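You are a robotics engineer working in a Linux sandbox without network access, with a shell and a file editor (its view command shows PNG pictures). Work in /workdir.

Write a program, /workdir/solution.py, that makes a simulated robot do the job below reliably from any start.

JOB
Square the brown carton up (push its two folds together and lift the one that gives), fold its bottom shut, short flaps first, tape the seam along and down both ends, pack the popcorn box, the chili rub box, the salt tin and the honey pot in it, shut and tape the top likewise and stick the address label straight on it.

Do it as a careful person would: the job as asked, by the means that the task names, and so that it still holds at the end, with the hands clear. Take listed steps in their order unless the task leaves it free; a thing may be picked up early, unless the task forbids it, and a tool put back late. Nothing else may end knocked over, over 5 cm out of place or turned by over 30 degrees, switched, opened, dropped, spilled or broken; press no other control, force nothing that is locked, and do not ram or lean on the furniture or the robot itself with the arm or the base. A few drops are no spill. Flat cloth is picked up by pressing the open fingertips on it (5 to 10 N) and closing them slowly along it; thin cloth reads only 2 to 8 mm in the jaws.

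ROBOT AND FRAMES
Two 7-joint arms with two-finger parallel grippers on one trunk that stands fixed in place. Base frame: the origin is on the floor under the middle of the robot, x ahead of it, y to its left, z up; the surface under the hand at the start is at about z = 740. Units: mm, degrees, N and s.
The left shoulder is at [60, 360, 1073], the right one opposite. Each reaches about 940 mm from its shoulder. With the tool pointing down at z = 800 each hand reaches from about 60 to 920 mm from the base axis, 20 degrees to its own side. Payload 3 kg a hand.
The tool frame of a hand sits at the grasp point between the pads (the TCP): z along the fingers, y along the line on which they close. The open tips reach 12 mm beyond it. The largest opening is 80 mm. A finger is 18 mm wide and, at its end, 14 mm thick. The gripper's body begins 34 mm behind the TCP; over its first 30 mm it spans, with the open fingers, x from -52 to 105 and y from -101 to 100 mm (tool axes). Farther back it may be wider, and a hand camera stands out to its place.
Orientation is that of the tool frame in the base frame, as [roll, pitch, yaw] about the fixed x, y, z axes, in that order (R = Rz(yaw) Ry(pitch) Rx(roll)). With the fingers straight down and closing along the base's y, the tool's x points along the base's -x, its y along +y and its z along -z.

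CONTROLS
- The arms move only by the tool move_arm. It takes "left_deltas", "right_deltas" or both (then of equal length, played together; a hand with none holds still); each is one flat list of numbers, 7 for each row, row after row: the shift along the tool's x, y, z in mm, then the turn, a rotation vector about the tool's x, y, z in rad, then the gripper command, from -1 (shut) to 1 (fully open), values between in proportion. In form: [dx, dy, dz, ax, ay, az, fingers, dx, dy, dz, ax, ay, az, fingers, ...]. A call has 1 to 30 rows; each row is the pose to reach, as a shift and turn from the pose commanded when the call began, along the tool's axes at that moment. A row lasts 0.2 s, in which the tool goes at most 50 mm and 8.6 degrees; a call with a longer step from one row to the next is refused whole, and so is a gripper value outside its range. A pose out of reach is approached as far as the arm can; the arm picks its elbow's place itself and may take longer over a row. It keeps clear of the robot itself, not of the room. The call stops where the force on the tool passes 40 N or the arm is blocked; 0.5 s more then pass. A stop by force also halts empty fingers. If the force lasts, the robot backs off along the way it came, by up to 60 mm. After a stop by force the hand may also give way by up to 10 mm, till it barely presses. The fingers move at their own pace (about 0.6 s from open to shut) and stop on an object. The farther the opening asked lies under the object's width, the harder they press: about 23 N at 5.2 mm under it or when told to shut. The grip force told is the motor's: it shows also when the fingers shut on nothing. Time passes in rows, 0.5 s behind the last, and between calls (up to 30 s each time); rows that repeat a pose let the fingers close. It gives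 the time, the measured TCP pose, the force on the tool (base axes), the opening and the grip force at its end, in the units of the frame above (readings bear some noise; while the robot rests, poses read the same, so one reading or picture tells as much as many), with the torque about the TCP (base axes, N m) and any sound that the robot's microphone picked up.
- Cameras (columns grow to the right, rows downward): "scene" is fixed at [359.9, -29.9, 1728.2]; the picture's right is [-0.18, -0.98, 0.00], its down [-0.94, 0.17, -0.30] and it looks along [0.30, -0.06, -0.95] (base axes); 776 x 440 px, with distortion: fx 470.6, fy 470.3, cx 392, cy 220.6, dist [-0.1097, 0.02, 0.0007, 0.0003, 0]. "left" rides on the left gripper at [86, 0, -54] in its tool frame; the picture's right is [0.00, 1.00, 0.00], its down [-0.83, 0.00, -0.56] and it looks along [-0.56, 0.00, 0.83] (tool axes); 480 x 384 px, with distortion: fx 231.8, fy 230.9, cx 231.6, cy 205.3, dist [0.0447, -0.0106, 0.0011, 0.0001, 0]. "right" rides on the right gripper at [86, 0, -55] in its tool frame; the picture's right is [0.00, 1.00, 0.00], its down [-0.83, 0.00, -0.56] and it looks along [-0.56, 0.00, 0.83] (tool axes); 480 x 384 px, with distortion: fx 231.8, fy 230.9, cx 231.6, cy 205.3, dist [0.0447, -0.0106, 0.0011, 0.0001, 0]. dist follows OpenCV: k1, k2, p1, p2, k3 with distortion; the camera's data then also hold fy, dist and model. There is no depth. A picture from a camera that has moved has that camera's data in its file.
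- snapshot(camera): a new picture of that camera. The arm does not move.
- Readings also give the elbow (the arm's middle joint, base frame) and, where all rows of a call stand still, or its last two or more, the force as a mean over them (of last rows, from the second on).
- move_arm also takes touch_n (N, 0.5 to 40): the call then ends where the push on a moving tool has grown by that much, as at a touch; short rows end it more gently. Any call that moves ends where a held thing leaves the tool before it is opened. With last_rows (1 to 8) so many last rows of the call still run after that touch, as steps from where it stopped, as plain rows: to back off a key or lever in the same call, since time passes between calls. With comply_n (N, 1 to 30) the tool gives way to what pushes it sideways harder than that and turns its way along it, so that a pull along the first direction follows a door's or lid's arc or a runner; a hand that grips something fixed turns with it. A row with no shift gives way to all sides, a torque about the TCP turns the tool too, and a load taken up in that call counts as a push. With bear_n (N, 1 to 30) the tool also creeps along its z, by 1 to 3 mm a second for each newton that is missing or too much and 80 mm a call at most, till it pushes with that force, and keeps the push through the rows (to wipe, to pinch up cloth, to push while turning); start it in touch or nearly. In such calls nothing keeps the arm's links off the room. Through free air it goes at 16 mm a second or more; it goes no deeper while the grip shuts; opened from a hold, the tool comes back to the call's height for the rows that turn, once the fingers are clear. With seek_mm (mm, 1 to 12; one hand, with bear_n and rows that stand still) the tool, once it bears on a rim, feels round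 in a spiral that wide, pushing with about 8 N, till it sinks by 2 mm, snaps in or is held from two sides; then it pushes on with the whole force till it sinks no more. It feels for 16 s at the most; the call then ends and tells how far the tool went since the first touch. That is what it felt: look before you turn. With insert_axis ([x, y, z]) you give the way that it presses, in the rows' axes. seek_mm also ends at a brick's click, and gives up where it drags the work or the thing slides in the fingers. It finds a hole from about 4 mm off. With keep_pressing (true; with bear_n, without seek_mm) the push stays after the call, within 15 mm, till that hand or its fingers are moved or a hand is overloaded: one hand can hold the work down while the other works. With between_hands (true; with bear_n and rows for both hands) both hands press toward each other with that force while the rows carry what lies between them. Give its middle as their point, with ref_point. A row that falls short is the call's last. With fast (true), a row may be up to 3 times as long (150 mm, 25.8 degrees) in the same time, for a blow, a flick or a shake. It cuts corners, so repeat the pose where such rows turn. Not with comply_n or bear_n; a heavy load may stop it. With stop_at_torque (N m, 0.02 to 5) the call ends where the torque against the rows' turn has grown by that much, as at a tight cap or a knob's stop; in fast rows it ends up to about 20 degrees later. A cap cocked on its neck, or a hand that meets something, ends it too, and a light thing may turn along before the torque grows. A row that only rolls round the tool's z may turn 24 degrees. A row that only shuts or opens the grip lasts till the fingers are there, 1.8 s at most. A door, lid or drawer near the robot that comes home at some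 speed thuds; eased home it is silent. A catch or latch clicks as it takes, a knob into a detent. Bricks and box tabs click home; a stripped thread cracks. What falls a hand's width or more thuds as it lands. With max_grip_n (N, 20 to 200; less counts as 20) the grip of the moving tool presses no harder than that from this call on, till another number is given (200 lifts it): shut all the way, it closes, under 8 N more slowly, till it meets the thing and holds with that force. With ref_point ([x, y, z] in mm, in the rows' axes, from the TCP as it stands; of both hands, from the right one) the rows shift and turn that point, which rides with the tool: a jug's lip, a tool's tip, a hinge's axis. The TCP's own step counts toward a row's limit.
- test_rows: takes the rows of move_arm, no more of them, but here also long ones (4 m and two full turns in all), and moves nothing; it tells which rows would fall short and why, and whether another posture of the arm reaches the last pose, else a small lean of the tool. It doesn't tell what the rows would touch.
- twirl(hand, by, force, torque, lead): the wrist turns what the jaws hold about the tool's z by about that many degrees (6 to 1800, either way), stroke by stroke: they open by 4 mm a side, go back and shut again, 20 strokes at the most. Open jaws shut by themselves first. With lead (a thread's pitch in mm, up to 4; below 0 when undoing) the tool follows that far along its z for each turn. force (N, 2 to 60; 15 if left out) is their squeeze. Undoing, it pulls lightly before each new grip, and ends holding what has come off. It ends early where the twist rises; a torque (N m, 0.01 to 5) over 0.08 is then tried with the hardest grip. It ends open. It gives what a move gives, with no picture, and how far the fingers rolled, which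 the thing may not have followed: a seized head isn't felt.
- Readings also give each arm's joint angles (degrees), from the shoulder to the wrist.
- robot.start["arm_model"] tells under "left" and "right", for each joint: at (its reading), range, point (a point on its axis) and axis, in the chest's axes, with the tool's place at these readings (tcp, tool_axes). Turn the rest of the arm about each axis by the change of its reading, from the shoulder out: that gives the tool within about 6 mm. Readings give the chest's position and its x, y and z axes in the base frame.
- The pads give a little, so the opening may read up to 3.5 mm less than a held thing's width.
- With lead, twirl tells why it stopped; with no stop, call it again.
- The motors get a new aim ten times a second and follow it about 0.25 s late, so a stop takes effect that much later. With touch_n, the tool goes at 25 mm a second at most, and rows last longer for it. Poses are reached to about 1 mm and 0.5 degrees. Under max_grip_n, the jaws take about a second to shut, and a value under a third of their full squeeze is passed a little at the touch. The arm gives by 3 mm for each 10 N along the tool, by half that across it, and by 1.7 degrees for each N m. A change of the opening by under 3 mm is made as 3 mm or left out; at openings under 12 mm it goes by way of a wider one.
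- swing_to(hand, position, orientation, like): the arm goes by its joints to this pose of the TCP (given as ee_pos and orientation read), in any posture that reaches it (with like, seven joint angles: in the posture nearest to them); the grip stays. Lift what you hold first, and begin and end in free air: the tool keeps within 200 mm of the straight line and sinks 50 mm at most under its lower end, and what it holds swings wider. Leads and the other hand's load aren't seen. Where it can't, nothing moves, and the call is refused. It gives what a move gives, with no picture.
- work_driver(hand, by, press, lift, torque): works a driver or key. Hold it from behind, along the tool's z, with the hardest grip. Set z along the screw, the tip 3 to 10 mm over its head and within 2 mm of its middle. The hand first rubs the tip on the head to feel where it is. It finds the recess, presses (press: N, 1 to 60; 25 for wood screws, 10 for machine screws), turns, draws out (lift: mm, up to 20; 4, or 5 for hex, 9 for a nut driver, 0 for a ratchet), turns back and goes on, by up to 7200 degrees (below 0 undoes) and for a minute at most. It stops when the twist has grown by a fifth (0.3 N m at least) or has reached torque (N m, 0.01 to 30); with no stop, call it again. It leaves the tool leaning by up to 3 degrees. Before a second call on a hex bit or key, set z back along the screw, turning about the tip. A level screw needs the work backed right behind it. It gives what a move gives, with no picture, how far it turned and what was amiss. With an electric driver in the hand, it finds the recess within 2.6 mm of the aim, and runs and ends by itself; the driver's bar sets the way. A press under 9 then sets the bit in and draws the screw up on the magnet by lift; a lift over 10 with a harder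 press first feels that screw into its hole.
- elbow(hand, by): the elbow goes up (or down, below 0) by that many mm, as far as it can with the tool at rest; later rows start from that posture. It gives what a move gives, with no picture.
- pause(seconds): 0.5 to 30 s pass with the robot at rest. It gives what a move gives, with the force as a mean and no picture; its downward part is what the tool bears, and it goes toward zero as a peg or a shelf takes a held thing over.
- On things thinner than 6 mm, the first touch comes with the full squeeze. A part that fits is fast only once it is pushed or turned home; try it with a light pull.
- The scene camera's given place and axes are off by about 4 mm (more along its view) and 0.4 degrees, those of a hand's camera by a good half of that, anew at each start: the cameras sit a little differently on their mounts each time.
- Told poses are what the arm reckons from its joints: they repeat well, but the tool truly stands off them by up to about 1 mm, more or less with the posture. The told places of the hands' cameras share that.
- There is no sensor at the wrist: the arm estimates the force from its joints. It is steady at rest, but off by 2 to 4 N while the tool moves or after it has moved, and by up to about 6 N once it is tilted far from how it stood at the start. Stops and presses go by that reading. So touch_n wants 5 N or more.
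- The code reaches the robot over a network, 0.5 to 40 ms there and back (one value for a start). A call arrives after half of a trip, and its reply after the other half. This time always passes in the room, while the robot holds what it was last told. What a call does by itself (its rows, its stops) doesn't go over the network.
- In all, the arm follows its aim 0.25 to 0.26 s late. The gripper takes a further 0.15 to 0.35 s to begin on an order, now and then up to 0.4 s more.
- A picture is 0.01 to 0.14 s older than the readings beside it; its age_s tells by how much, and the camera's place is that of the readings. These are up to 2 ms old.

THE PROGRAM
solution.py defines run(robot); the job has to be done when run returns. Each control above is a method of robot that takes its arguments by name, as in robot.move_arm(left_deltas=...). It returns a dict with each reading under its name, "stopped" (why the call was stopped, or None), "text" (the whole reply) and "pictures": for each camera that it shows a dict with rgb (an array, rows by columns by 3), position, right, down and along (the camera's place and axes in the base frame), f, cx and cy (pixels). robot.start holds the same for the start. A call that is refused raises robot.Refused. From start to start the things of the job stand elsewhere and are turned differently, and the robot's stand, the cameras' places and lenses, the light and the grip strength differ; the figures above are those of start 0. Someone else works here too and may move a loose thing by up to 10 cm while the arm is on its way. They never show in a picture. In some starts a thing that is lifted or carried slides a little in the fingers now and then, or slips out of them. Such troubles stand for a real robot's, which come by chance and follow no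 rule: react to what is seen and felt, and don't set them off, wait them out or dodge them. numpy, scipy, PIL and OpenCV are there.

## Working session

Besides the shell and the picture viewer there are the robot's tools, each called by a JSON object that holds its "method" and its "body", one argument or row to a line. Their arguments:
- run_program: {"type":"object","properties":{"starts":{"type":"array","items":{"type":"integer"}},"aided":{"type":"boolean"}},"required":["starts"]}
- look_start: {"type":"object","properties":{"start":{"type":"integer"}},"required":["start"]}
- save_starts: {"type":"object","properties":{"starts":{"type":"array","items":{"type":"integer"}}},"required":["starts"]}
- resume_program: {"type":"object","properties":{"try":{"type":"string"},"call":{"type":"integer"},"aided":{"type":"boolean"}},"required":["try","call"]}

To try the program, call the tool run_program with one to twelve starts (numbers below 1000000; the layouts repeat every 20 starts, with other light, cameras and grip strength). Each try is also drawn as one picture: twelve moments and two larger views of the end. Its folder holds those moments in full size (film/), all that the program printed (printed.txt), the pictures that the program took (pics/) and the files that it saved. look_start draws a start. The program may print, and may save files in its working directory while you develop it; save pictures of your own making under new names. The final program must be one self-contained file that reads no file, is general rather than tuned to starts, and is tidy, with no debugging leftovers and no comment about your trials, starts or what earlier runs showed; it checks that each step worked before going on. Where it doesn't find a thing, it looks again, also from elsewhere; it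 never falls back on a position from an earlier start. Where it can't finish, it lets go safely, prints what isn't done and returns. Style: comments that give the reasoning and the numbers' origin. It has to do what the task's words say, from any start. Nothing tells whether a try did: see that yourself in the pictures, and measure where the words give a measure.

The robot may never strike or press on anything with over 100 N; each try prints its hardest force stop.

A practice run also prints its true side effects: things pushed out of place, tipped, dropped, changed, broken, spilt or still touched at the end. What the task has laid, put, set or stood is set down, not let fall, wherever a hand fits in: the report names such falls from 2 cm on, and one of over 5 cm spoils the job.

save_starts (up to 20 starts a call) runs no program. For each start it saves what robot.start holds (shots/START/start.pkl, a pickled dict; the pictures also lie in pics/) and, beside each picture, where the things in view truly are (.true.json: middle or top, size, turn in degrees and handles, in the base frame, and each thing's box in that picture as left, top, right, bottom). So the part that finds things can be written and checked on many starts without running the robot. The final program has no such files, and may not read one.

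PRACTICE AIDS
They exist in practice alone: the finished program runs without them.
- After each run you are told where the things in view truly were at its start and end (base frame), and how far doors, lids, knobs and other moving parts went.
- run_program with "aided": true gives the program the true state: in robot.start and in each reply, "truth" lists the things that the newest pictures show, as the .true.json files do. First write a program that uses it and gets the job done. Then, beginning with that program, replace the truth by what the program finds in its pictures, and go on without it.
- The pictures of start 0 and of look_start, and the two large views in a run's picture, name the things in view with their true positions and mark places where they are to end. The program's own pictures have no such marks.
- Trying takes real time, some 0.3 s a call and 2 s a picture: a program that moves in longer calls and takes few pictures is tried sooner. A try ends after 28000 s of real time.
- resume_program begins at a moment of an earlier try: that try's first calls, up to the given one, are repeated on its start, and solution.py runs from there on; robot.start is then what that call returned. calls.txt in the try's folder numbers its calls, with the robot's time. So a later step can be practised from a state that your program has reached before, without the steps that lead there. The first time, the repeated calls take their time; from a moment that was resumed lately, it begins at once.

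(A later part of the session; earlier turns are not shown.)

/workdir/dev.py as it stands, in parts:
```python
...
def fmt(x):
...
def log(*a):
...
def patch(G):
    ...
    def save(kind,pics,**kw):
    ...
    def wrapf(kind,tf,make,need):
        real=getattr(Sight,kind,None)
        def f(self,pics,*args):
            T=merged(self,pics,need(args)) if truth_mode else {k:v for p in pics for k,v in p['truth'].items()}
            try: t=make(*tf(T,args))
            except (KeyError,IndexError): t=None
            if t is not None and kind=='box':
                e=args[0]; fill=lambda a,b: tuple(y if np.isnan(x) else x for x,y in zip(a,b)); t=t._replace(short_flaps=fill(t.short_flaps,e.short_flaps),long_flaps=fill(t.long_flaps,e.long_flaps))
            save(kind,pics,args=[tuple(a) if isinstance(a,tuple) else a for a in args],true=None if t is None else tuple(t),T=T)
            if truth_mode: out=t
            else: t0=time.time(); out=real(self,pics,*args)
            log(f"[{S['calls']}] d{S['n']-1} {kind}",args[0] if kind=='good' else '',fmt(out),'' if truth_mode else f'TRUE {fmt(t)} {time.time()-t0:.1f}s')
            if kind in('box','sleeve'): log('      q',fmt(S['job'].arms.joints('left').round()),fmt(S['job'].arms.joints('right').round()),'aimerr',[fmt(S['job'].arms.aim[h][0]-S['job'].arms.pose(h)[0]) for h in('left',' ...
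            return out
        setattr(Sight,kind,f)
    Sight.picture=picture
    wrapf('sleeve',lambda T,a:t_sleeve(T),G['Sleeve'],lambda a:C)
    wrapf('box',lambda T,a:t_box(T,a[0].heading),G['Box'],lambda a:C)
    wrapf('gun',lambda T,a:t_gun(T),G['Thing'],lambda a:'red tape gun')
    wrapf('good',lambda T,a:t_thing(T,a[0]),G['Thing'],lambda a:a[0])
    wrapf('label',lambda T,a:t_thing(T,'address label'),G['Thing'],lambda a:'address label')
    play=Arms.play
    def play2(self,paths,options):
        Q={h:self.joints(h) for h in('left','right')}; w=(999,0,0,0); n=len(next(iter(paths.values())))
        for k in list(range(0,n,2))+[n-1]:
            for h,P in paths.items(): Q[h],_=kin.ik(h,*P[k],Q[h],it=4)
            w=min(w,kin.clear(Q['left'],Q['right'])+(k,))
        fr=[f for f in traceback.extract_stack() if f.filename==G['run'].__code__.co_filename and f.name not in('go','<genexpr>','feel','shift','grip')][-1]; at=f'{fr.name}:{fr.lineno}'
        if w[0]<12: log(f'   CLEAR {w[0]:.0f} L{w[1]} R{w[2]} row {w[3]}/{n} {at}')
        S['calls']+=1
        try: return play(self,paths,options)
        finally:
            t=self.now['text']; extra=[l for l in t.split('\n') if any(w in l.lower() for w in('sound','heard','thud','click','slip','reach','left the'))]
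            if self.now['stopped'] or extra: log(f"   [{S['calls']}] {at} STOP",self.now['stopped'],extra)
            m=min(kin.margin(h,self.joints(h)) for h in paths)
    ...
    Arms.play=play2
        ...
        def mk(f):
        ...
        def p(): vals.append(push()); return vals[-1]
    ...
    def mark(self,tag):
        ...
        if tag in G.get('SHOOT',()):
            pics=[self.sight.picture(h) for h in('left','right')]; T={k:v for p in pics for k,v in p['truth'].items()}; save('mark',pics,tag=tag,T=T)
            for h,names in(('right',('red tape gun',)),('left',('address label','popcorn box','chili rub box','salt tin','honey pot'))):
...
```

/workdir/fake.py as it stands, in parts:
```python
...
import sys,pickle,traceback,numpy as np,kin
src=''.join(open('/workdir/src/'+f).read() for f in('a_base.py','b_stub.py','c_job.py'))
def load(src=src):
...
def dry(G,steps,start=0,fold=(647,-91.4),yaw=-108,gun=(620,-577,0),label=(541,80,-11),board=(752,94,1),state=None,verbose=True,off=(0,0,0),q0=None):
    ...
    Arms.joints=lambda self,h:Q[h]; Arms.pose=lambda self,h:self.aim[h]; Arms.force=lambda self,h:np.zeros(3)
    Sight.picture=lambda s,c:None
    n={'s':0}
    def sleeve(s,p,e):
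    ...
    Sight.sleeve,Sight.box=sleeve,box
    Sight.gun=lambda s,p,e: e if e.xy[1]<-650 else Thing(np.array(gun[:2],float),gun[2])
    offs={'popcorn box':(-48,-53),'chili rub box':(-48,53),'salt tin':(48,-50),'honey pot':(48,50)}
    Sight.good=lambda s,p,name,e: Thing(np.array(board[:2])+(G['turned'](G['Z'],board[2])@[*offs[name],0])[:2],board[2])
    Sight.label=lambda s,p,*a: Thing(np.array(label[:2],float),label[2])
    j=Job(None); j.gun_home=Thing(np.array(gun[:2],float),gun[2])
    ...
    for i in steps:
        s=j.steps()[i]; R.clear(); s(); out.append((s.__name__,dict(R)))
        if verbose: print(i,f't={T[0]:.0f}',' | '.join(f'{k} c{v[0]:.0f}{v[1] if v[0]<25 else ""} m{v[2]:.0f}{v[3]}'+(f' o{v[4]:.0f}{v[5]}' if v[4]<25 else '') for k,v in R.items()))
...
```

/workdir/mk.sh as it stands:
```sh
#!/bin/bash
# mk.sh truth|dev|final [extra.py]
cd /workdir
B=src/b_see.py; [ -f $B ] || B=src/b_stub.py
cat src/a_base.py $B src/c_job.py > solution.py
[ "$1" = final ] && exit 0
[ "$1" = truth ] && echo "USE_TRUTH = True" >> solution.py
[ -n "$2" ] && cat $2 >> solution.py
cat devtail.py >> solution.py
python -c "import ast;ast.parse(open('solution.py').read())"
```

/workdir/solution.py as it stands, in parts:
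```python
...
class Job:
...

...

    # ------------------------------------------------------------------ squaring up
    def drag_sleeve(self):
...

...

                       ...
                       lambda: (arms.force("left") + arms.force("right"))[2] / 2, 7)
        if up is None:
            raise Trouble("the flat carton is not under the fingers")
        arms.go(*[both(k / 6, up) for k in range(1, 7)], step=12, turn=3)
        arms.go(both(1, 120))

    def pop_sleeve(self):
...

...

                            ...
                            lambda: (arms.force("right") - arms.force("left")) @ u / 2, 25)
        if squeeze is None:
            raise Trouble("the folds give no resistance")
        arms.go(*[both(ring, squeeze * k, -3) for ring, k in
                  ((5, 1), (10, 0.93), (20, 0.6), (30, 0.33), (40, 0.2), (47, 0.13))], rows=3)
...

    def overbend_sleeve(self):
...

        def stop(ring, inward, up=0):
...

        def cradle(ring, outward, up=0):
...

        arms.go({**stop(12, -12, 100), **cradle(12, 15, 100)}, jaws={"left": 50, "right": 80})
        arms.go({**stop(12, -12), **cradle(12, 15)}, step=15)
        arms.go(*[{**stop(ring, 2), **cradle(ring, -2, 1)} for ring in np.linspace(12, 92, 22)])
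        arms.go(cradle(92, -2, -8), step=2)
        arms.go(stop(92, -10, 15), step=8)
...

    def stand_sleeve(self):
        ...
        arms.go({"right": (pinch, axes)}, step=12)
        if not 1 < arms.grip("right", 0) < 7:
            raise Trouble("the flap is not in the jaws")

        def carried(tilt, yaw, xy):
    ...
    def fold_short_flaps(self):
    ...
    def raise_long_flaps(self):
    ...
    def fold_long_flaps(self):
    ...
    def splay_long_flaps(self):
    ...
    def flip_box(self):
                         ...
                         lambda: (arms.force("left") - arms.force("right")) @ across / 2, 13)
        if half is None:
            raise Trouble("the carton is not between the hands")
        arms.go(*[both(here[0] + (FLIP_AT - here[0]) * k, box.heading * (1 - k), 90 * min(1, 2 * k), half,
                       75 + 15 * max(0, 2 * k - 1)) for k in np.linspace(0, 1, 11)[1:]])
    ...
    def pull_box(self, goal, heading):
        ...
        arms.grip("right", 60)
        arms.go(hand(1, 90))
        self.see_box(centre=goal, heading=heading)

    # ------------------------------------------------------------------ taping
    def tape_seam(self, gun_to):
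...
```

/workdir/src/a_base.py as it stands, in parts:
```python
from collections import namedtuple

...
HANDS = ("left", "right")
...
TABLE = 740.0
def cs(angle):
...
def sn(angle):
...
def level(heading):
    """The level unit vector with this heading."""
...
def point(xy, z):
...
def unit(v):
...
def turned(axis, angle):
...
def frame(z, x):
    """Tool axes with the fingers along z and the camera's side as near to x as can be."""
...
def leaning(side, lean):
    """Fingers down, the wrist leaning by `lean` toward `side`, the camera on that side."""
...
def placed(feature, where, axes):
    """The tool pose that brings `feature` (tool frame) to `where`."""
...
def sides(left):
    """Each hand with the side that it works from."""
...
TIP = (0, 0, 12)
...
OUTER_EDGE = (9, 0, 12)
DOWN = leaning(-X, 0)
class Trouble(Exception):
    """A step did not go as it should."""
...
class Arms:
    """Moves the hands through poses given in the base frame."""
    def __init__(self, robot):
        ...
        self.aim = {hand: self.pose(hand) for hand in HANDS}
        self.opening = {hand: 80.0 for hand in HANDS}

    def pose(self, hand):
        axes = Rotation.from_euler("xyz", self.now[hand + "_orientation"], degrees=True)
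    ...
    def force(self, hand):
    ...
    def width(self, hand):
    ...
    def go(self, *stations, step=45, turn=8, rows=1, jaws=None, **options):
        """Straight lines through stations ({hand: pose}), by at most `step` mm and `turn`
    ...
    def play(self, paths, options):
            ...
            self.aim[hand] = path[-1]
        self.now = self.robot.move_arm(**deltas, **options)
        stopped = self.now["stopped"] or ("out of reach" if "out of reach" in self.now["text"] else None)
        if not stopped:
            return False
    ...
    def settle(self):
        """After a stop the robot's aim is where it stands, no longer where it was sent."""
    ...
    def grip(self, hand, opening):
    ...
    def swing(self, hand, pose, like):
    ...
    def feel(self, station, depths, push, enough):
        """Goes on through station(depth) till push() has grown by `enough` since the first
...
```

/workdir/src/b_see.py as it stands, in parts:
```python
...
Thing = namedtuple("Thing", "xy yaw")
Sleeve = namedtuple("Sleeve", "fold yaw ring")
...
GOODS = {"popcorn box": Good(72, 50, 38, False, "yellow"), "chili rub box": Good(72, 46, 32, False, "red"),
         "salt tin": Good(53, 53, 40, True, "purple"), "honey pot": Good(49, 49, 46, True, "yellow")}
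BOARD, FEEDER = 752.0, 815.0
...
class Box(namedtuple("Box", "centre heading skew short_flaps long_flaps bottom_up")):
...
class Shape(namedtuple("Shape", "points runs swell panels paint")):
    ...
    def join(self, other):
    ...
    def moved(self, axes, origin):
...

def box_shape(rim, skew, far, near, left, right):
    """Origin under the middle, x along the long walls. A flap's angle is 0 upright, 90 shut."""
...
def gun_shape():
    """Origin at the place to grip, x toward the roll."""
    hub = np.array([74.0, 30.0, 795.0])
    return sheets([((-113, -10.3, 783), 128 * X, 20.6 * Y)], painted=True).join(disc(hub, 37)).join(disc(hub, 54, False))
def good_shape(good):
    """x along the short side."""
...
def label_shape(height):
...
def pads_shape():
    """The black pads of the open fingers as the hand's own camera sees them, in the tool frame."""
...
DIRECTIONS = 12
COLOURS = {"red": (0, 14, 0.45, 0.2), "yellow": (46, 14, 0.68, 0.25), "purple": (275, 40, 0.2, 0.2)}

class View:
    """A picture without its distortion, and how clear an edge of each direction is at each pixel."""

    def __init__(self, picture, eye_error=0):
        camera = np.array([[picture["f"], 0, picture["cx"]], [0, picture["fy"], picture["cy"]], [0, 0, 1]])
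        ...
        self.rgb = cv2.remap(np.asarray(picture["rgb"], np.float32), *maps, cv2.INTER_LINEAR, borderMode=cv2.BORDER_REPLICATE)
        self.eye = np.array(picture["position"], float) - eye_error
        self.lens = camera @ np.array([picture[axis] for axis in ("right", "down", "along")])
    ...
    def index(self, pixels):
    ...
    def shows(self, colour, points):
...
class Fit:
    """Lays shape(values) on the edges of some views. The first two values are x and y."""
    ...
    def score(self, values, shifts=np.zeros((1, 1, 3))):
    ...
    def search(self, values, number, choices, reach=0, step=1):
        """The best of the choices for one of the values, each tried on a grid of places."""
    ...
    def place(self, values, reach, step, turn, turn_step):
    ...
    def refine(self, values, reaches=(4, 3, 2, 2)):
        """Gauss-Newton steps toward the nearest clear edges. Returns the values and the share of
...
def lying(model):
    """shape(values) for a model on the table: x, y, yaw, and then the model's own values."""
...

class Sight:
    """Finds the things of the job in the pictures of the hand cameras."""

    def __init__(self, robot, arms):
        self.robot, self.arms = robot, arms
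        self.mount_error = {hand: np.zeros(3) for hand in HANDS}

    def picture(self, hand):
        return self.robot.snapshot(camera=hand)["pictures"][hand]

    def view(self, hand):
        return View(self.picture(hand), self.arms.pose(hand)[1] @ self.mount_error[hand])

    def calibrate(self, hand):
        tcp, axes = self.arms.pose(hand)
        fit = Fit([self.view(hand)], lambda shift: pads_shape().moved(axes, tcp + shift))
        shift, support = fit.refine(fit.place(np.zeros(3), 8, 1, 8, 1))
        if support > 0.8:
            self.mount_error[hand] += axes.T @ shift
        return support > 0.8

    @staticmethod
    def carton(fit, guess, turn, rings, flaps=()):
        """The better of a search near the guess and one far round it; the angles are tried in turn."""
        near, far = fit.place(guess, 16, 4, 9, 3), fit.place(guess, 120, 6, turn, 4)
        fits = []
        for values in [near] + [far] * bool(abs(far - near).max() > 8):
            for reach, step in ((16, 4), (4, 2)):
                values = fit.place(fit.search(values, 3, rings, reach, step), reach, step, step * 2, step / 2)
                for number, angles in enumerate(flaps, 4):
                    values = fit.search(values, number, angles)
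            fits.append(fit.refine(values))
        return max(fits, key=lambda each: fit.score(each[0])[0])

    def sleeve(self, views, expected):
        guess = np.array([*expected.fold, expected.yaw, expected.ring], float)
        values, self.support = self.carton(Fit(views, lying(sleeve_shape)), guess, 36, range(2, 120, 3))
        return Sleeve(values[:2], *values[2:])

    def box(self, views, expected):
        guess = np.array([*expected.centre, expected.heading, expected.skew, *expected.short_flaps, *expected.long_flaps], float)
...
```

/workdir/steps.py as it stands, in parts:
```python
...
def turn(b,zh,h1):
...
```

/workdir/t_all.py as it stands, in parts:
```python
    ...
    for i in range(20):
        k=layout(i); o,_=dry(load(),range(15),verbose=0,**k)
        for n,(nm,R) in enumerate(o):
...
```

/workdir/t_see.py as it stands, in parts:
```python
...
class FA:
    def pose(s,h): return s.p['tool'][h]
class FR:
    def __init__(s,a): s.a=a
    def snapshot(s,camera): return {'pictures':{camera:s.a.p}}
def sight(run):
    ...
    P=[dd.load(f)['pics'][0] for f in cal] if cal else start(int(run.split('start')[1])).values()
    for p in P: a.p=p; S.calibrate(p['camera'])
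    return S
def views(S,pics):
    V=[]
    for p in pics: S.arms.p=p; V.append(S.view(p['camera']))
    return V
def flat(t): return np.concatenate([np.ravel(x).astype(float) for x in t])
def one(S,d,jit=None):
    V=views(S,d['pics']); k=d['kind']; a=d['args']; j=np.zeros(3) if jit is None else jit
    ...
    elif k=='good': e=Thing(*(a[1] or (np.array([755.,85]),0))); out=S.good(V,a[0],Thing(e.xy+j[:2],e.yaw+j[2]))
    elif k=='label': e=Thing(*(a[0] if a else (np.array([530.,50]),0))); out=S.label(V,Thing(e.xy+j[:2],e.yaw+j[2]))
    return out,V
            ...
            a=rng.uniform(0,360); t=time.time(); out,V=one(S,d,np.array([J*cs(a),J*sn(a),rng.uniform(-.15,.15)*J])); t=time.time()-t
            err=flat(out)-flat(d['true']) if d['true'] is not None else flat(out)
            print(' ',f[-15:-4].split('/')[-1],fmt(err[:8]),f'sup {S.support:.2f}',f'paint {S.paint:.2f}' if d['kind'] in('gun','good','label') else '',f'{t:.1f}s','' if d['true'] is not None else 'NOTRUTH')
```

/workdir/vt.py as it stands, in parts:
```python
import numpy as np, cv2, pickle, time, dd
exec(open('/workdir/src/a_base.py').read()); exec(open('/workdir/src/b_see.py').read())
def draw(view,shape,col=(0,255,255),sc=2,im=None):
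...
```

```bash
cd /workdir && cp src/c_job.py c_job_v1.py && python - <<'E'
s=open('src/b_see.py').read()
a=s.index('class Sight:')
s=s[:a]+'''class Sight:
    """Finds the things of the job in the hand cameras' pictures, or gives None."""

    def __init__(self, robot, arms):
        self.robot, self.arms = robot, arms
        self.mount_error = {}

    def picture(self, hand):
        return self.robot.snapshot(camera=hand)["pictures"][hand]

    def view(self, hand):
        picture, (tcp, axes) = self.picture(hand), self.arms.pose(hand)
        view = View(picture)
        if hand not in self.mount_error and self.arms.width(hand) > 79:
            fit = Fit([view], lambda shift: pads_shape().moved(axes, tcp + shift))
            shift, support = fit.refine(fit.place(np.zeros(3), 8, 1, 8, 1))
            if support > 0.9:
                self.mount_error[hand] = axes.T @ shift
        view.eye -= axes @ self.mount_error.get(hand, np.zeros(3))
        return view

    def carton(self, fit, guess, turn, rings, flaps=()):
        """The better of a search near the guess and one far round it; the angles are tried in turn."""
        near, far = fit.place(guess, 16, 4, 9, 3), fit.place(guess, 120, 6, turn, 4)
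        fits = []
        for values in [near] + [far] * bool(abs(far - near).max() > 8):
            for reach, step in ((16, 4), (4, 2)):
                values = fit.place(fit.search(values, 3, rings, reach, step), reach, step, step * 2, step / 2)
                for number, angles in enumerate(flaps, 4):
                    values = fit.search(values, number, angles)
            fits.append(fit.refine(values))
        values, self.support = max(fits, key=lambda each: fit.score(each[0])[0])
        return values if self.support > 0.55 else None

    def sleeve(self, views, expected):
        guess = np.array([*expected.fold, expected.yaw, expected.ring], float)
        values = self.carton(Fit(views, lying(sleeve_shape)), guess, 36, range(2, 120, 3))
        return None if values is None else Sleeve(values[:2], *values[2:])

    def box(self, views, expected):
        """Flaps that lie under others, or under tape, are taken to be shut."""
        free = 0 if min(expected.long_flaps) > 80 else 2 if min(expected.long_flaps) > 30 else 4
        shut = (90,) * (4 - free)
        flaps = (*expected.long_flaps, *expected.short_flaps)[:free]
        guess = np.array([*expected.centre, expected.heading, expected.skew, *flaps], float)
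        long, short = range(-90, 91, 5), range(-20, 111, 5)
        values = self.carton(Fit(views, lying(lambda *angles: box_shape(expected.rim, *angles, *shut))), guess,
                             20, range(-36, 37, 3), (long, long, short, short)[:free])
        if values is None:
            return None
        flaps = (*values[4:], *shut)
        return Box(values[:2], values[2], values[3], flaps[2:], flaps[:2], expected.bottom_up)

    def thing(self, views, shape, colour, expected, reach, turn):
        fit = Fit(views, lying(lambda: shape), colour)
        values = fit.place(np.array([*expected.xy, expected.yaw], float), reach, 4, turn, 5)
        values, self.support = fit.refine(fit.place(values, 4, 1, min(turn, 4), 1))
        self.paint = np.mean([view.shows(colour, fit.shape(values).paint) for view in views])
        return Thing(values[:2], values[2]) if self.support > 0.75 and self.paint > 0.1 else None

    def gun(self, views, expected):
        return self.thing(views, gun_shape(), "red", expected, 140, 30)

    def good(self, views, name, expected):
        good = GOODS[name]
        return self.thing(views, good_shape(good), good.colour, expected, 200, 0 if good.round else 35)

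    def label(self, views, expected, height):
        return self.thing(views, label_shape(height), "white", expected, 140, 35)
'''
s=s.replace('def box_shape(rim, skew, far, near, left, right):','def box_shape(rim, skew, left, right, far, near):')
s=s.replace('''    def __init__(self, picture, eye_error=0):''','''    def __init__(self, picture):''').replace(' - eye_error','')
s=s.replace('"purple": (275, 40, 0.2, 0.2)}','"purple": (275, 40, 0.2, 0.2),\n           "orange": (30, 12, 0.62, 0.1)}')
s=s.replace('hub = np.array([74.0, 30.0, 795.0])','hub = np.array([74.5, 29.0, 795.0])')
open('src/b_see.py','w').write(s)

s=open('src/a_base.py').read()
s=s.replace('''        self.opening = {hand: 80.0 for hand in HANDS}
''','''        self.opening = {hand: 80.0 for hand in HANDS}
        self.sounds = []
''')
s=s.replace('''        self.now = self.robot.move_arm(**deltas, **options)
''','''        self.now = self.robot.move_arm(**deltas, **options)
        self.sounds += [word for heard in re.findall("heard:(.*)", self.now["text"]) for word in re.findall(r"\\w+", heard)]
''')
s=s.replace('from collections import namedtuple','import re\nfrom collections import namedtuple')
open('src/a_base.py','w').write(s)
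E
cat > src/c_job.py <<'E'


# ---------------------------------------------------------------------------- the job
SQUARING = Sleeve(np.array([560.0, -203.0]), -60.0, 2.0)
LEFT_SHOULDER = np.array([60.0, 360.0])
STAND_AT, PACK_AT, TAPE_AT = np.array([595.0, -215.0]), np.array([600.0, -240.0]), np.array([605.0, -215.0])
FOLD_HEADING, TAPE_HEADING = 55.0, 10.0
FLIP_AT = np.array([620.0, -340.0])
GUN_REST = Thing(np.array([585.0, -712.0]), 0.0)
ROLLER = (-180.5, -32.5, 0)
RIGHT_ASIDE = {"right": (np.array([600.0, -560.0, 1050.0]), leaning(-Y, 0))}
Packing = namedtuple("Packing", "grip_offset pick_lean place_lean across floor")
PACKING = {"popcorn box": Packing(-8, 12, 20, 37, 747), "chili rub box": Packing(15, 18, 20, 9, 747),
           "salt tin": Packing(0, 16, 16, 44, 785), "honey pot": Packing(0, 12, 12, -10, 779)}


def check(holds, otherwise):
    if not holds:
        raise Trouble(otherwise)


def seek(what, look):
    """Calls look(offset) for one viewpoint after the other till it finds the thing."""
    for offset in ((0, 0), (-40, -70), (50, 60), (80, -100), (-50, 110)):
        found = look(np.array(offset, float))
        if found:
            return found
    raise Trouble(f"the {what} is not to be seen")


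class Job:
    def __init__(self, robot):
        self.arms = Arms(robot)
        self.sight = Sight(robot, self.arms)
        self.sleeve = Sleeve(np.array([660.0, -90.0]), -97.0, 2.0)
        self.box = self.gun_home = self.views = None
        self.gun, self.gun_held = Thing(np.array([620.0, -570.0]), 0.0), False
        self.goods_yaw = 0.0

    # ------------------------------------------------------------------ looking
    def watch(self, target):
        to_shoulder = point(LEFT_SHOULDER, target[2]) - target - 135 * Y
        target = target + unit(to_shoulder) * max(0, np.linalg.norm(to_shoulder) - 775)
        self.arms.go({hand: (target + 135 * side + 290 * Z, leaning(side, 12)) for hand, side in sides(Y)},
                     jaws={"left": 80, "right": 80})
        for hand, wanted in (("left", 42), ("right", -40)):
            joints = self.arms.joints(hand)
            if abs(joints[0] - wanted) > 15:
                self.arms.swing(hand, self.arms.aim[hand], joints + (wanted - joints[0]) * np.array([1, 0, -1, 0, 0, 0, 0]))
        self.views = [self.sight.view(hand) for hand in HANDS]
        return self.views

    def see_sleeve(self, **change):
        sleeve = self.sleeve._replace(**change)
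        middle = Z * (TABLE + 75 * sn(sleeve.ring)) + level(sleeve.yaw) * (110 + 75 * cs(sleeve.ring))
        self.sleeve = seek("carton", lambda by: self.sight.sleeve(self.watch(point(sleeve.fold + by, 0) + middle),
                                                                  sleeve._replace(fold=sleeve.fold + by)))
        return self.sleeve

    def see_box(self, **change):
        box = self.box._replace(**change)
        self.box = seek("carton", lambda by: self.sight.box(self.watch(point(box.centre + by, box.rim + 10)),
                                                            box._replace(centre=box.centre + by)))
        return self.box

    def see_thing(self, what, hand, viewpoint, find, expected):
        def look(by):
            self.arms.go({hand: (viewpoint[0] + point(by, 0), viewpoint[1])}, jaws={hand: 80})
            return find([self.sight.view(hand)], expected._replace(xy=expected.xy + by))

        return seek(what, look)

    # ------------------------------------------------------------------ the tape gun
    def take_gun(self):
        arms = self.arms

        def over(z):
            return point(self.gun.xy, z), leaning(-level(self.gun.yaw), 0)

        self.gun = self.see_thing("tape gun", "right", over(1000), self.sight.gun, self.gun)
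        for _ in range(3):
            arms.go({"right": over(870)}, jaws={"right": 60})
            was, gun = self.gun, self.sight.gun([self.sight.view("right")], self.gun)
            check(gun, "the tape gun is no longer under the hand")
            self.gun = gun
            if np.linalg.norm(gun.xy - was.xy) < 15:
                break
        arms.go({"right": over(820)}, {"right": over(769)}, step=15)
        check(17 < arms.grip("right", 0) < 26, "the tape gun's handle is not in the jaws")
        self.gun_held = True

    def lay_gun(self, place, height):
        arms = self.arms
        axes = leaning(-level(place.yaw), 0)
        arms.go({"right": (point(place.xy, height), axes)}, {"right": (point(place.xy, 785), axes)}, step=25)
        arms.go({"right": (point(place.xy, 769), axes)}, step=5)
        arms.grip("right", 60)
        self.gun, self.gun_held = place, False
        arms.shift(right=140 * Z)

    def clear_gun(self):
        self.take_gun()
        self.gun_home = self.gun_home or self.gun
        self.arms.shift(right=16 * Z)
        self.lay_gun(GUN_REST, 785)

E
python - <<'E'
old=open('/workdir/c_job_v1.py').read()
a=old.index('    # ------------------------------------------------------------------ squaring up'); b=old.index('    # ------------------------------------------------------------------ taping')
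mid=old[a:b]
mid=mid.replace('''        if up is None:
            raise Trouble("the flat carton is not under the fingers")
''','''        check(up is not None, "the flat carton is not under the fingers")
''').replace('''        if squeeze is None:
            raise Trouble("the folds give no resistance")
''','''        check(squeeze is not None, "the folds give no resistance")
''').replace('''        if not 1 < arms.grip("right", 0) < 7:
            raise Trouble("the flap is not in the jaws")
''','''        check(1 < arms.grip("right", 0) < 7, "the flap is not in the jaws")
''').replace('''        if half is None:
            raise Trouble("the carton is not between the hands")
''','''        check(half is not None, "the carton is not between the hands")
''').replace('''        arms.go({**stop(12, -12, 100), **cradle(12, 15, 100)}, jaws={"left": 50, "right": 80})
        arms.go({**stop(12, -12), **cradle(12, 15)}, step=15)
        arms.go(*[{**stop(ring, 2), **cradle(ring, -2, 1)} for ring in np.linspace(12, 92, 22)])
''','''        first = max(12, sleeve.ring - 3)
        arms.go({**stop(first, -12, 100), **cradle(first, 15, 100)}, jaws={"left": 50, "right": 80})
        arms.go({**stop(first, -12), **cradle(first, 15)}, step=15)
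        arms.go(*[{**stop(ring, 2), **cradle(ring, -2, 1)} for ring in np.linspace(first, 92, 22)])
''').replace('''        arms.go(hand(1, 90))
        self.see_box(centre=goal, heading=heading)
''','''        arms.go(hand(1, 90))
''')
open('/workdir/src/c_job.py','a').write(mid)
E
cat >> src/c_job.py <<'E'
    # ------------------------------------------------------------------ taping
    def tape_seam(self, gun_to):
        arms, box = self.arms, self.box
        top, run, left = point(box.centre, box.rim + 2), -level(box.heading), level(box.heading + 90)

        def hold_both(along, up):
            return {"left": placed(OUTER_EDGE, top + run * along + Z * up, frame(-Z * cs(20) - run * sn(20), run))}

        def hold_side(up, outward=0):
            return {"left": placed(OUTER_EDGE, top + left * (60 + outward) + run * outward + Z * up, leaning(left, 30))}

        def gun(along, up, tilt):
            tail = Z * cs(tilt) + run * sn(tilt)
            return {"right": placed(ROLLER, top + run * along + Z * up, frame(left, tail))}

        def weight():
            return arms.force("left")[2]

        arms.go({**hold_both(85, 130), "right": (point(self.gun.xy, 1000), DOWN)})
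        arms.go(hold_both(85, 56), step=20)
        arms.feel(lambda up: hold_both(85, up), (50, -11, -13, -15, -17), weight, 20)
        self.take_gun()
        carry = {"right": (np.array([520.0, -560.0, 1100.0]), DOWN)}
        hang = {"right": (np.array([520.0, -450.0, 1150.0]), gun(0, 0, 0)["right"][1])}
        arms.shift(right=230 * Z)
        arms.go(carry, hang, gun(-100, 130, -10), gun(-145, 40, -10))
        arms.go(gun(-135, -55, -10), step=15)
        self.mark("free")
        wall = arms.feel(lambda along: gun(along, -55, -10), (-135, -120, -118, -116, -114, -112),
                         lambda: -arms.force("right") @ run, 5.5)
        check(wall is not None, "the tape gun's roller does not meet the carton")
        arms.sounds.clear()
        arms.go(*[gun(wall + along, up, tilt) for along, up, tilt in (
            (0, -45, -10), (0, -30, -10), (0, -15, -10), (0, -5, -10), (-3, 5, -10), (-1, 14, -10), (7, 20, -5))], rows=3)
        check("rip" in arms.sounds, "the tape has not stuck to the carton's end")
        press = arms.feel(lambda up: gun(-104, up, 0), (18, 9, 7, 5, 3), lambda: arms.force("right")[2], 7) or 3
        self.mark("top")
        arms.go(gun(8, press, 0), step=6)
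        self.mark("mid")
        arms.go(hold_both(85, 20), step=6)
        arms.go(hold_both(150, 100), hold_side(80, 60), hold_side(25))
        arms.feel(hold_side, (15, -9, -11, -13, -15), weight, 16)
        arms.go(*[gun(along, press + up, tilt) for along, up, tilt in (
            (40, 0, 5), (60, 0, 10), (80, 2, 10), (100, 3, 10), (112, 4, 15), (122, 4, 15))],
            gun(132, 6, 30), gun(134, -5, 55), gun(128, -10, 62), rows=3)
        self.mark("round")
        arms.go(gun(118, -10, 62), gun(118, -62, 62), step=4)
        self.mark("down")
        for along, up, tilt in ((119, -62, 50), (120, -62, 42), (121, -62, 36), (123, -62, 30), (123, -67, 30)):
            arms.go(gun(along, up, tilt), step=4, turn=3)
            self.mark(tilt)
            if "snap" in arms.sounds:
                break
        arms.go(gun(140, up, tilt), gun(180, -40, 30), step=5)
        check("snap" in arms.sounds, "the tape is not cut")
        arms.go(gun(170, 90, 10))
        arms.go({**hang, **hold_side(120)})
        arms.go(carry)
        self.mark("cut")
        self.lay_gun(gun_to, 1000)

    def mark(self, tag):
        pass

    # ------------------------------------------------------------------ packing
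    def take_good(self, name):
        arms, how, good = self.arms, PACKING[name], GOODS[name]

        def find(views, expected):
            return self.sight.good(views, name, expected)

        def at_thing(up):
            ahead = level(thing.yaw)
            return {"left": (point(thing.xy, BOARD + good.height - 4 + up) + ahead * how.grip_offset,
                             frame(ahead * sn(how.pick_lean) - Z * cs(how.pick_lean), ahead))}

        viewpoint = np.array([690.0, 85.0, 990.0]), frame(X * sn(15) - Z * cs(15), X)
        thing = self.see_thing(name, "left", viewpoint, find, Thing(np.array([755.0, 85.0]), self.goods_yaw))
        for _ in range(3):
            arms.go(at_thing(70))
            was, thing = thing, find([self.sight.view("left")], thing)
            check(thing, f"the {name} is no longer under the hand")
            if np.linalg.norm(thing.xy - was.xy) < 15:
                break
        if not good.round:
            self.goods_yaw = thing.yaw
        arms.go(at_thing(35), at_thing(0), step=12)
        check(abs(arms.grip("left", 0) - good.width + 1.5) < 4, f"the {name} is not in the jaws")
        arms.shift(left=(990 - arms.aim["left"][0][2]) * Z - 40 * X)

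    def stow_good(self, name):
        arms, box, how, height = self.arms, self.box, PACKING[name], GOODS[name].height

        def in_box(z):
            ahead = level(box.heading - 90)
            return {"left": (point(box.centre, z) + ahead * how.across,
                             frame(ahead * sn(how.place_lean) - Z * cs(how.place_lean), ahead))}

        arms.go(in_box(990))
        self.mark(name)
        arms.go(in_box(how.floor + height + 8), step=15)
        check(arms.go(in_box(how.floor + height - 10), step=2, touch_n=6), f"the {name} finds no rest in the carton")
        self.mark("touched")
        arms.grip("left", 80)
        arms.go(in_box(990), step=20)
        self.mark("packed")

    # ------------------------------------------------------------------ the label
    def carry_label(self):
        arms, box = self.arms, self.box
        arms.go(RIGHT_ASIDE)
        label = self.see_thing("label", "left", (np.array([540.0, 110.0, 1010.0]), leaning(Y, 0)),
                               lambda views, expected: self.sight.label(views, expected, FEEDER), Thing(np.array([530.0, 50.0]), 0.0))
        slant = turned(Y, -max(0, -8 - label.yaw))

        def hand(origin, heading, along, up, tilt):
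            ahead = level(heading)
            axes = frame(ahead * cs(tilt) - Z * sn(tilt), level(heading + 90))
            return {"left": placed(TIP, origin + ahead * along + Z * up, axes @ slant.T)}

        end = point(label.xy, FEEDER) - 57 * level(label.yaw)
        arms.grip("left", 32)
        arms.swing("left", hand(end, label.yaw, -20, 140, 28)["left"], [50, 23, 0, 142, -125, 50, 75])
        arms.go(hand(end, label.yaw, -30, 50, 28))
        self.mark("label near")
        arms.go(hand(end, label.yaw, -22, 18, 28), step=15)
        arms.go(hand(end, label.yaw, 13, 7, 28), step=6)
        arms.grip("left", 0)
        self.mark("pinched")
        arms.go(*[hand(end, label.yaw, along, up, 28) for along, up in ((15, 15), (20, 35), (26, 60), (28, 90), (28, 150))], rows=4)
        spot = point(box.centre, box.rim + 2) + 36 * level(box.heading + 90)
        arms.go(hand(spot, box.heading, -14, 130, 28))
        self.mark("label over")
        arms.go(*[hand(spot, box.heading, *at) for at in ((-14, 78, 28), (-14, 68, 28), (-26, 54, 32), (-34, 40, 38),
                                                          (-39, 30, 42), (-39, 22, 45))], step=4)
        arms.grip("left", 16)
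        arms.go(*[hand(spot, box.heading, along, up, 45) for along, up in ((-48, 25), (-58, 32), (-70, 42))], step=3)
        arms.go(hand(spot, box.heading, -90, 70, 45), hand(spot, box.heading, -90, 180, 45))
        arms.swing("left", (np.array([540.0, 50.0, 1100.0]), leaning(Y, 0)), [-20, 10, 0, 115, 0, 55, -105])

    def see_label(self):
        box = self.see_box()
        label = self.sight.label(self.views, Thing(box.centre, box.heading), box.rim + 2)
        check(label, "the label is not on the carton")
        return label

    def press_label(self, label):
        arms, top = self.arms, point(label.xy, self.box.rim + 2)

        def dab(across, up):
            return {"left": placed(TIP, top + level(label.yaw + 90) * across + Z * up, leaning(level(label.yaw + 90), 0))}

        arms.go({**dab(0, 60), **RIGHT_ASIDE}, jaws={"left": 60})
        arms.go(dab(0, 12), step=20)
        up = arms.feel(lambda up: dab(0, up), (10, -3, -5, -7), lambda: arms.force("left")[2], 7) or -7
        for across in (22, -22):
            arms.go(dab(0, 10), dab(across, 10), dab(across, up), dab(across, up), dab(across, 10), step=6)
        arms.go(dab(0, 120))

    # ------------------------------------------------------------------ the steps, each with its check
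    def place_sleeve(self):
        for _ in range(4):
            sleeve = self.see_sleeve()
            if np.linalg.norm(sleeve.fold - SQUARING.fold) < 12 and abs(sleeve.yaw - SQUARING.yaw) < 3.5:
                return
            self.drag_sleeve()
            self.sleeve = SQUARING
        raise Trouble("the flat carton does not follow the fingers")

    def square_up(self):
        if self.sleeve.ring < 8:
            self.place_sleeve()
            self.pop_sleeve()
            check(self.see_sleeve(ring=16).ring >= 8, "the carton has not opened")
        if self.sleeve.ring < 62:
            self.overbend_sleeve()
            check(self.see_sleeve(ring=80).ring >= 62, "the carton has sprung back")

    def stand_up(self):
        self.stand_sleeve()
        self.see_box()

    def bring(self, goal, heading):
        for _ in range(3):
            if np.linalg.norm(self.box.centre - goal) < 12 and abs(self.box.heading - heading) < 4:
                return
            self.pull_box(goal, heading)
            self.see_box(centre=goal, heading=heading)
        raise Trouble("the carton does not follow the hand")

    def shut_short_flaps(self):
        self.fold_short_flaps()
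        check(min(self.see_box(skew=0, short_flaps=(90, 90)).short_flaps) > 83, "the short flaps stand up again")

    def shut_long_flaps(self):
        if min(self.box.long_flaps) < -30:
            self.raise_long_flaps()
            check(min(self.see_box(long_flaps=(0, 0)).long_flaps) > -30, "the long flaps hang out again")
        if max(self.box.long_flaps) < 25:
            self.bring(TAPE_AT, TAPE_HEADING)
        self.fold_long_flaps()
        check(min(self.see_box(long_flaps=(48, 48)).long_flaps) > 35, "the long flaps stand up again")

    def tape(self):
        self.tape_seam(GUN_REST if self.box.bottom_up else self.gun_home)
        box = self.see_box(long_flaps=(90, 90))
        seam = point(box.centre, box.rim + 2) + np.outer(np.arange(-100, 101, 10), level(box.heading))
        check(np.any([view.shows("orange", seam) for view in self.views], axis=0).mean() > 0.8, "there is no tape along the seam")

    def turn_over(self):
        self.flip_box()
        self.see_box()

    def open_wide(self):
        if min(self.box.long_flaps) > -25:
            self.bring(PACK_AT, FOLD_HEADING)
        self.splay_long_flaps()
        check(max(self.see_box(long_flaps=(-70, -70)).long_flaps) < -55, "the long flaps stand up again")

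    def pack(self, name):
        self.arms.go(RIGHT_ASIDE)
        self.take_good(name)
        self.stow_good(name)

    def label(self):
        self.carry_label()
        self.press_label(self.see_label())
        check(abs(self.see_label().yaw - self.box.heading) < 8, "the label is askew")

    # ------------------------------------------------------------------ all of it
    def let_go(self):
        """Frees both hands and raises them; the tape gun is laid down first."""
        arms = self.arms
        arms.settle()
        if self.gun_held and arms.width("right") > 15:
            arms.shift(right=max(0, 1100 - arms.aim["right"][0][2]) * Z)
            arms.go({"right": (np.array([520.0, -560.0, 1100.0]), DOWN)})
            self.lay_gun(GUN_REST, 1000)
        self.gun_held = False
        arms.go(dict(arms.aim), rows=4, jaws={hand: min(80, arms.width(hand) + 30) for hand in HANDS})
        arms.shift(**{hand: -40 * arms.aim[hand][1][:, 2] + 10 * Z for hand in HANDS})
        arms.shift(**{hand: max(0, 1080 - arms.aim[hand][0][2]) * Z for hand in HANDS})

    def steps(self):
        shut = [("fold the short flaps", self.shut_short_flaps), ("fold the long flaps", self.shut_long_flaps), ("tape the seam", self.tape)]
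        return [("lay the tape gun aside", self.clear_gun), ("square the carton up", self.square_up), ("stand it bottom up", self.stand_up),
                *[(name + " of the bottom", step) for name, step in shut], ("turn the carton over", self.turn_over),
                ("open its top wide", self.open_wide), *[("pack the " + name, partial(self.pack, name)) for name in PACKING],
                ("look at the packed carton", self.see_box), *[(name + " of the top", step) for name, step in shut], ("stick the label on", self.label)]

    def insist(self, name, step):
        for tries_left in (2, 1, 0):
            try:
                return step()
            except Trouble as trouble:
                print(f"{name}: {trouble}")
                self.let_go()
                if not tries_left:
                    raise
                self.see_box() if self.box else self.see_sleeve()

    def run(self, first=0):
        steps = self.steps()
        for number, (name, step) in list(enumerate(steps))[first:]:
            try:
                self.insist(name, step)
            except Trouble:
                print("Not done:", "; ".join(name for name, _ in steps[number:]))
                return
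        print("The carton is packed, taped and labelled.")


def run(robot):
    Job(robot).run()
E
sed -i 's/^from collections import namedtuple/from collections import namedtuple\nfrom functools import partial/' src/a_base.py
python - <<'E'
s=open('/workdir/dev.py').read()
s=s.replace("""        def f(self,pics,*args):
            T=merged""","""        def f(self,views,*args):
            pics=[v.pic for v in views]
            T=merged""")
s=s.replace("else: t0=time.time(); out=real(self,pics,*args)","else: t0=time.time(); self.paint=np.nan; out=real(self,views,*args)")
s=s.replace("""f'TRUE {fmt(t)} {time.time()-t0:.1f}s')""","""f'ERR {fmt(flat(out)[:8]-flat(t)[:8]) if out and t else fmt(t)} s{self.support:.2f}'+('' if np.isnan(self.paint) else f' p{self.paint:.2f}'))""")
s=s.replace("LOG=[];","def flat(t): return np.concatenate([np.ravel(x).astype(float) for x in t])\nLOG=[];")
s=s.replace("    Sight.picture=picture\n","""    Sight.picture=picture
    vinit=G['View'].__init__
    def vinit2(self,p): vinit(self,p); self.pic=p
    G['View'].__init__=vinit2
    view=Sight.view
    def view2(self,h):
        had=h in self.mount_error; v=view(self,h)
        if not had and h in self.mount_error: log('   mount',h,fmt(self.mount_error[h])); save('cal',[v.pic])
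        return v
    Sight.view=view2
    let_go=Job.let_go
    def let_go2(self):
        log('LET GO',repr(sys.exc_info()[1])[:400])
        if G.get('ABORT'): raise SystemError('abort')
        let_go(self)
    Job.let_go=let_go2
""")
s=s.replace("pics=[self.sight.picture(h) for h in('left','right')]; T=","pics=[self.sight.picture(h) for h in('left','right')]; T=")
s=s.replace("extra=[l for l in t.split('\\n') if any(w in l.lower() for w in('sound','heard','thud','click','slip','reach','left the'))]","extra=[l for l in t.split('\\n') if any(w in l.lower() for w in('sound','heard','thud','click','slip','reach','left the')) and 'rip' not in l]")
open('/workdir/dev.py','w').write(s)
s=open('/workdir/t_see.py').read()
s=s.replace("    def pose(s,h): return s.p['tool'][h]\n","    def pose(s,h): return s.p['tool'][h]\n    def width(s,h): return 80\n").replace("S.calibrate(p['camera'])","S.view(p['camera'])")
s=s.replace("out=S.label(V,Thing(e.xy+j[:2],e.yaw+j[2]))","out=S.label(V,Thing(e.xy+j[:2],e.yaw+j[2]),a[1] if a else 815)")
s=s.replace("err=flat(out)-flat(d['true']) if","err=np.array([np.nan]) if out is None else flat(out)-flat(d['true']) if")
open('/workdir/t_see.py','w').write(s)
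s=open('/workdir/fake.py').read()
s=s.replace("'b_stub.py'","'b_see.py'").replace("    Sight.picture=lambda s,c:None\n","""    Sight.view=lambda s,c:type('V',(),{'shows':lambda s,c,p:np.ones(len(p),bool)})()
    class Snd(list):
        def clear(s): pass
    Arms.sounds=Snd(['rip','snap']); Arms.width=lambda s,h:80
""").replace("Sight.label=lambda s,p,*a: Thing(np.array(label[:2],float),label[2])","Sight.label=lambda s,p,e,z: Thing(np.array(label[:2],float),label[2]) if z<820 else Thing(e.xy+36*G['level'](e.yaw+90)[:2],e.yaw)")
s=s.replace("s=j.steps()[i]; R.clear(); s(); out.append((s.__name__,dict(R)))","nm,s=j.steps()[i]; R.clear(); s(); out.append((nm,dict(R)))").replace("range(15)","range(17)")
s=s.replace("e if e.xy[1]<-650 else","e if e.xy[1]<-650 else")
open('/workdir/fake.py','w').write(s)
E
sed -i 's/range(15)/range(17)/' t_all.py; python t_see.py 30 all 059 | cut -c1-90; python fake.py | cut -c1-220 | head -17; time python t_all.py
```

```text
runs/059_start5 {'left': [1.2, -1.9, -0.5], 'right': [-1.7, 4.7, 1.6]}
  d000_sleeve (-1.3,-1.4,-0.1,-0.6) sup 0.78  1.5s 
  d001_sleeve (1.1,0.1,-0.2,0.6) sup 0.84  1.5s 
  d002_gun (-0.9,-1.1,-0) sup 0.99 paint 1.00 0.5s 
  d003_gun (0.3,-0.8,0) sup 0.97 paint 1.00 0.6s 
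  d004_sleeve (-0.4,-1.6,-0.3,-0.5) sup 0.81  1.4s 
  d005_sleeve (-2.9,1.2,0.9,0.1) sup 0.78  1.4s 
  d006_sleeve (-2,1.4,0.5,-0.2) sup 0.74  1.2s 
  d007_sleeve (-2.4,-0.5,0.8,0.8) sup 0.78  1.4s 
  d008_box (-0.1,-0.8,-0.5,-0,-0,0.2,-0.9,-1.2) sup 0.67  1.5s 
  d009_box (-1.1,0.2,0.4,-0.2,0.7,0.2,-0,-0.5) sup 0.76  1.0s 
  d010_box (-0.3,-0.9,-0.3,0.1,2.2,2.3,-1.1,-0.2) sup 0.85  1.3s 
  d011_box (-0.4,-0.4,0.1,0.2,2.6,0.4,-0.6,-0.7) sup 0.89  1.0s 
  d012_gun (-0.3,-1.1,-0.5) sup 1.00 paint 1.00 0.5s 
  d013_gun (0.1,-0.9,-0.5) sup 0.98 paint 1.00 0.5s 
  d016_box (1,-0.9,1.2,-0.8,0,0,-0.3,-0.1) sup 0.72  0.7s 
  d017_box (-0.6,-0.9,-0.4,0.1,0.3,2,-1.5,-0.3) sup 0.81  1.4s 
  d018_box (-0.7,-1.4,0.1,-0.2,-0.4,0.4,-0.5,-0.3) sup 0.73  1.1s 
  d019_box (-0.6,0,0.4,0.2,-0.6,0,-0.6,0.4) sup 0.85  1.5s 
  d020_good (-1.3,2.7,-0.6) sup 0.97 paint 0.11 0.7s 
  d021_good (-0.8,1.7,-0.9) sup 1.00 paint 0.89 0.7s 
0 t=14 look c375 m41r4 | take_gun c519 m58r4 | clear_gun c521 m59r4 | lay_gun c529 m58r2
1 t=90 watch c82 m32l4 | drag_sleeve c71 m22l2 | pop_sleeve c170 m37l2 o20r0gun | overbend_sleeve c122 m34l4
2 t=114 stand_sleeve c218 m26r4 o-2r20table | watch c183 m44l4
3 t=142 fold_short_flaps c49 m22r4 | watch c107 m28l4
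4 t=173 pull_box c190 m49l4 | watch c184 m41l4 | fold_long_flaps c53 m54r4
5 t=269 tape_seam c19(23, 0) m16r4 | look c213 m47l7 | take_gun c206 m47l7 | lay_gun c298 m51r4 | watch c184 m41l4
6 t=303 flip_box c142 m24l2 o12l20table | watch c184 m21l4
7 t=339 pull_box c130 m26l4 | watch c144 m51l4 | splay_long_flaps c38 m47l6
8 t=363 pack c219 m51l4 | look c333 m53l4 | take_good c438 m52l2 o17l18feeder | stow_good c171 m25l4
9 t=386 pack c171 m30l4 | look c207 m43l4 | take_good c505 m49l6 o13l12goods | stow_good c190 m31l2
10 t=407 pack c190 m44l4 | look c222 m52l4 | take_good c460 m35l2 o22l0goods | stow_good c163 m12l4
11 t=429 pack c163 m12l4 | look c200 m34l4 | take_good c508 m42l2 | stow_good c197 m36l2
12 t=434 watch c156 m41l4
13 t=461 fold_short_flaps c49 m22l4 | watch c107 m27l4
14 t=509 raise_long_flaps c93 m28l6 | watch c180 m38l6 | pull_box c190 m50r4 | fold_long_flaps c53 m47l6
15 t=605 tape_seam c19(23, 0) m18r4 | look c218 m49l2 | take_gun c216 m49l2 | lay_gun c286 m51r4 | watch c183 m54r4
16 t=663 carry_label c141 m21l4 | look c358 m49l4 | watch c183 m43l4 | press_label c199 m33l4
(1, 'overbend_sleeve') [(122, '(24, 12)', 0), (34, 'l4', 0), (8, 'l20feeder', 9)]
(2, 'stand_sleeve') [(218, '(18, 18)', 0), (26, 'r4', 0), (-2, 'r20table', 0)]
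(5, 'tape_seam') [(19, '(23, 0)', 0), (16, 'r4', 0), (87, 'r12table', 0)]
(6, 'flip_box') [(142, '(16, 14)', 0), (19, 'l2', 2), (10, 'l25feeder', 12)]
(8, 'take_good') [(407, '(13, 18)', 9), (48, 'l2', 9), (8, 'l18feeder', 15)]
(9, 'take_good') [(498, '(13, 18)', 7), (45, 'l7', 5), (13, 'l12goods', 0)]
(10, 'stow_good') [(163, '(13, 18)', 0), (12, 'l4', 0), (102, 'l0table', 0)]
(11, 'pack') [(163, '(13, 18)', 0), (12, 'l4', 0), (244, 'l14leaf', 0)]
(15, 'tape_seam') [(19, '(23, 0)', 0), (18, 'r4', 0), (26, 'l20feeder', 12)]
(16, 'carry_label') [(105, '(26, 43)', 13), (16, 'l4', 17), (56, 'l0table', 2)]
real	1m10.560s
user	1m8.592s
sys	0m2.122s
```

```bash
cd /workdir && cat > x_shoot.py <<'E'
SHOOT=('free','cut','label over','label near','packed','popcorn box','chili rub box','salt tin','honey pot')
ABORT=True
E
./mk.sh dev x_shoot.py
```

```text
(no output)
```

{"method": "run_program", "body": {
  "starts": [29],
  "aided": true
}}

```text
start 29: the program ran to its end; ended at 438 s after 233 calls; force stops 0; side effects: none; picture: runs/060_start29/film.png
truly, at the start (base frame, mm): brown carton middle [604.0, -187.0, 742.0], turned -97.0 degrees; popcorn box middle [711.0, 8.0, 771.0], turned -92.0 degrees; brown carton inside top [557.0, -182.0, 818.0], turned -97.0 degrees; chili rub box middle [716.0, 114.0, 768.0], turned -92.0 degrees; salt tin middle [807.0, 7.0, 772.0], turned -92.0 degrees; honey pot middle [811.0, 107.0, 775.0], turned -92.0 degrees; address label middle [519.0, 20.0, 815.0], turned -70.0 degrees; label feeder middle [544.0, 29.0, 777.0], turned -70.0 degrees; brown carton back wall middle [587.0, -336.0, 751.0], turned to 178.0 degrees (shut 90.0, open 0.0); brown carton back bottom flap middle [496.0, -325.0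, 751.0], turned to 0.0 degrees (shut 90.0, open 0.0); brown carton right wall middle [582.0, -371.0, 744.0], turned to 2.0 degrees (shut 90.0, open 0.0); brown carton right bottom flap middle [496.0, -361.0, 744.0], turned to -0.0 degrees (shut 90.0, open 0.0); brown carton front bottom flap middle [513.0, -177.0, 742.0], turned to 0.0 degrees (shut 90.0, open 0.0); brown carton back top flap middle [677.0, -347.0, 751.0], turned to 0.0 degrees (shut 90.0, open 0.0); brown carton left wall middle [608.0, -152.0, 748.0], turned to 2.0 degrees (shut 90.0, open 0.0); brown carton left bottom flap middle [521.0, -142.0, 748.0], turned to 0.0 degrees (shut 90.0, open 0.0)
truly, at the end (base frame, mm): brown carton middle [537.0, -195.0, 795.0], turned 55.0 degrees; popcorn box middle [640.0, -264.0, 764.0], turned -125.0 degrees; brown carton inside top [600.0, -239.0, 748.0], turned 55.0 degrees; chili rub box middle [594.0, -234.0, 761.0], turned -125.0 degrees; salt tin middle [635.0, -261.0, 803.0], turned -118.0 degrees; honey pot middle [761.0, 127.0, 775.0], turned -92.0 degrees; address label middle [519.0, 20.0, 815.0], turned -70.0 degrees; gift board middle [761.0, 59.0, 746.0], turned -92.0 degrees; label feeder middle [544.0, 29.0, 777.0], turned -70.0 degrees; brown carton left top flap middle [537.0, -330.0, 882.0], turned to 0.0 degrees (shut 90.0, open 0.0); brown carton right wall middle [665.0, -147.0, 795.0], turned to 89.2 degrees (shut 90.0, open 0.0); brown carton right top flap middle [665.0, -146.0, 882.0], turned to -0.0 degrees (shut 90.0, open 0.0); napkin middle [883.0, 410.0, 762.0], its own corners [[882.0, 304.0, 741.0], [823.0, 372.0, 741.0], [949.0, 489.0, 741.0], [907.0, 415.0, 782.0]], 23% lying open; red tape gun middle [625.0, -695.0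, 769.0], turned 0.0 degrees; brown carton right bottom flap middle [643.0, -178.0, 746.0], turned to 89.9 degrees (shut 90.0, open 0.0); brown carton back top flap middle [694.0, -302.0, 860.0], turned to -72.0 degrees (shut 90.0, open 0.0)
truly, parts that move: brown carton back wall turns from 90 (shut) to 0 (open) degrees: 178 at the start, 45 to 178 on the way, 90.8 at the end; brown carton back bottom flap turns from 90 (shut) to 0 (open) degrees: 0 at the start, 0 to 90.3 on the way, 90 at the end; brown carton right wall turns from 90 (shut) to 0 (open) degrees: 2 at the start, 2 to 135 on the way, 89.2 at the end; brown carton right bottom flap turns from 90 (shut) to 0 (open) degrees: -0 at the start, -0.7 to 143.3 on the way, 89.9 at the end; brown carton front bottom flap turns from 90 (shut) to 0 (open) degrees: 0 at the start, 0 to 90.4 on the way, 90.2 at the end; brown carton back top flap turns from 90 (shut) to 0 (open) degrees: 0 at the start, -121.1 to 1.4 on the way, -72 at the end; brown carton left wall turns from 90 (shut) to 0 (open) degrees: 2 at the start, 2 to 135 on the way, 89.2 at the end; brown carton left bottom flap turns from 90 (shut) to 0 (open) degrees: 0 at the start, 0 to 159.9 on the way, 92.4 at the end
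pack the honey pot: the honey pot is not in the jaws
EXC SystemError('abort') ['run:1058', 'insist:1049']
```

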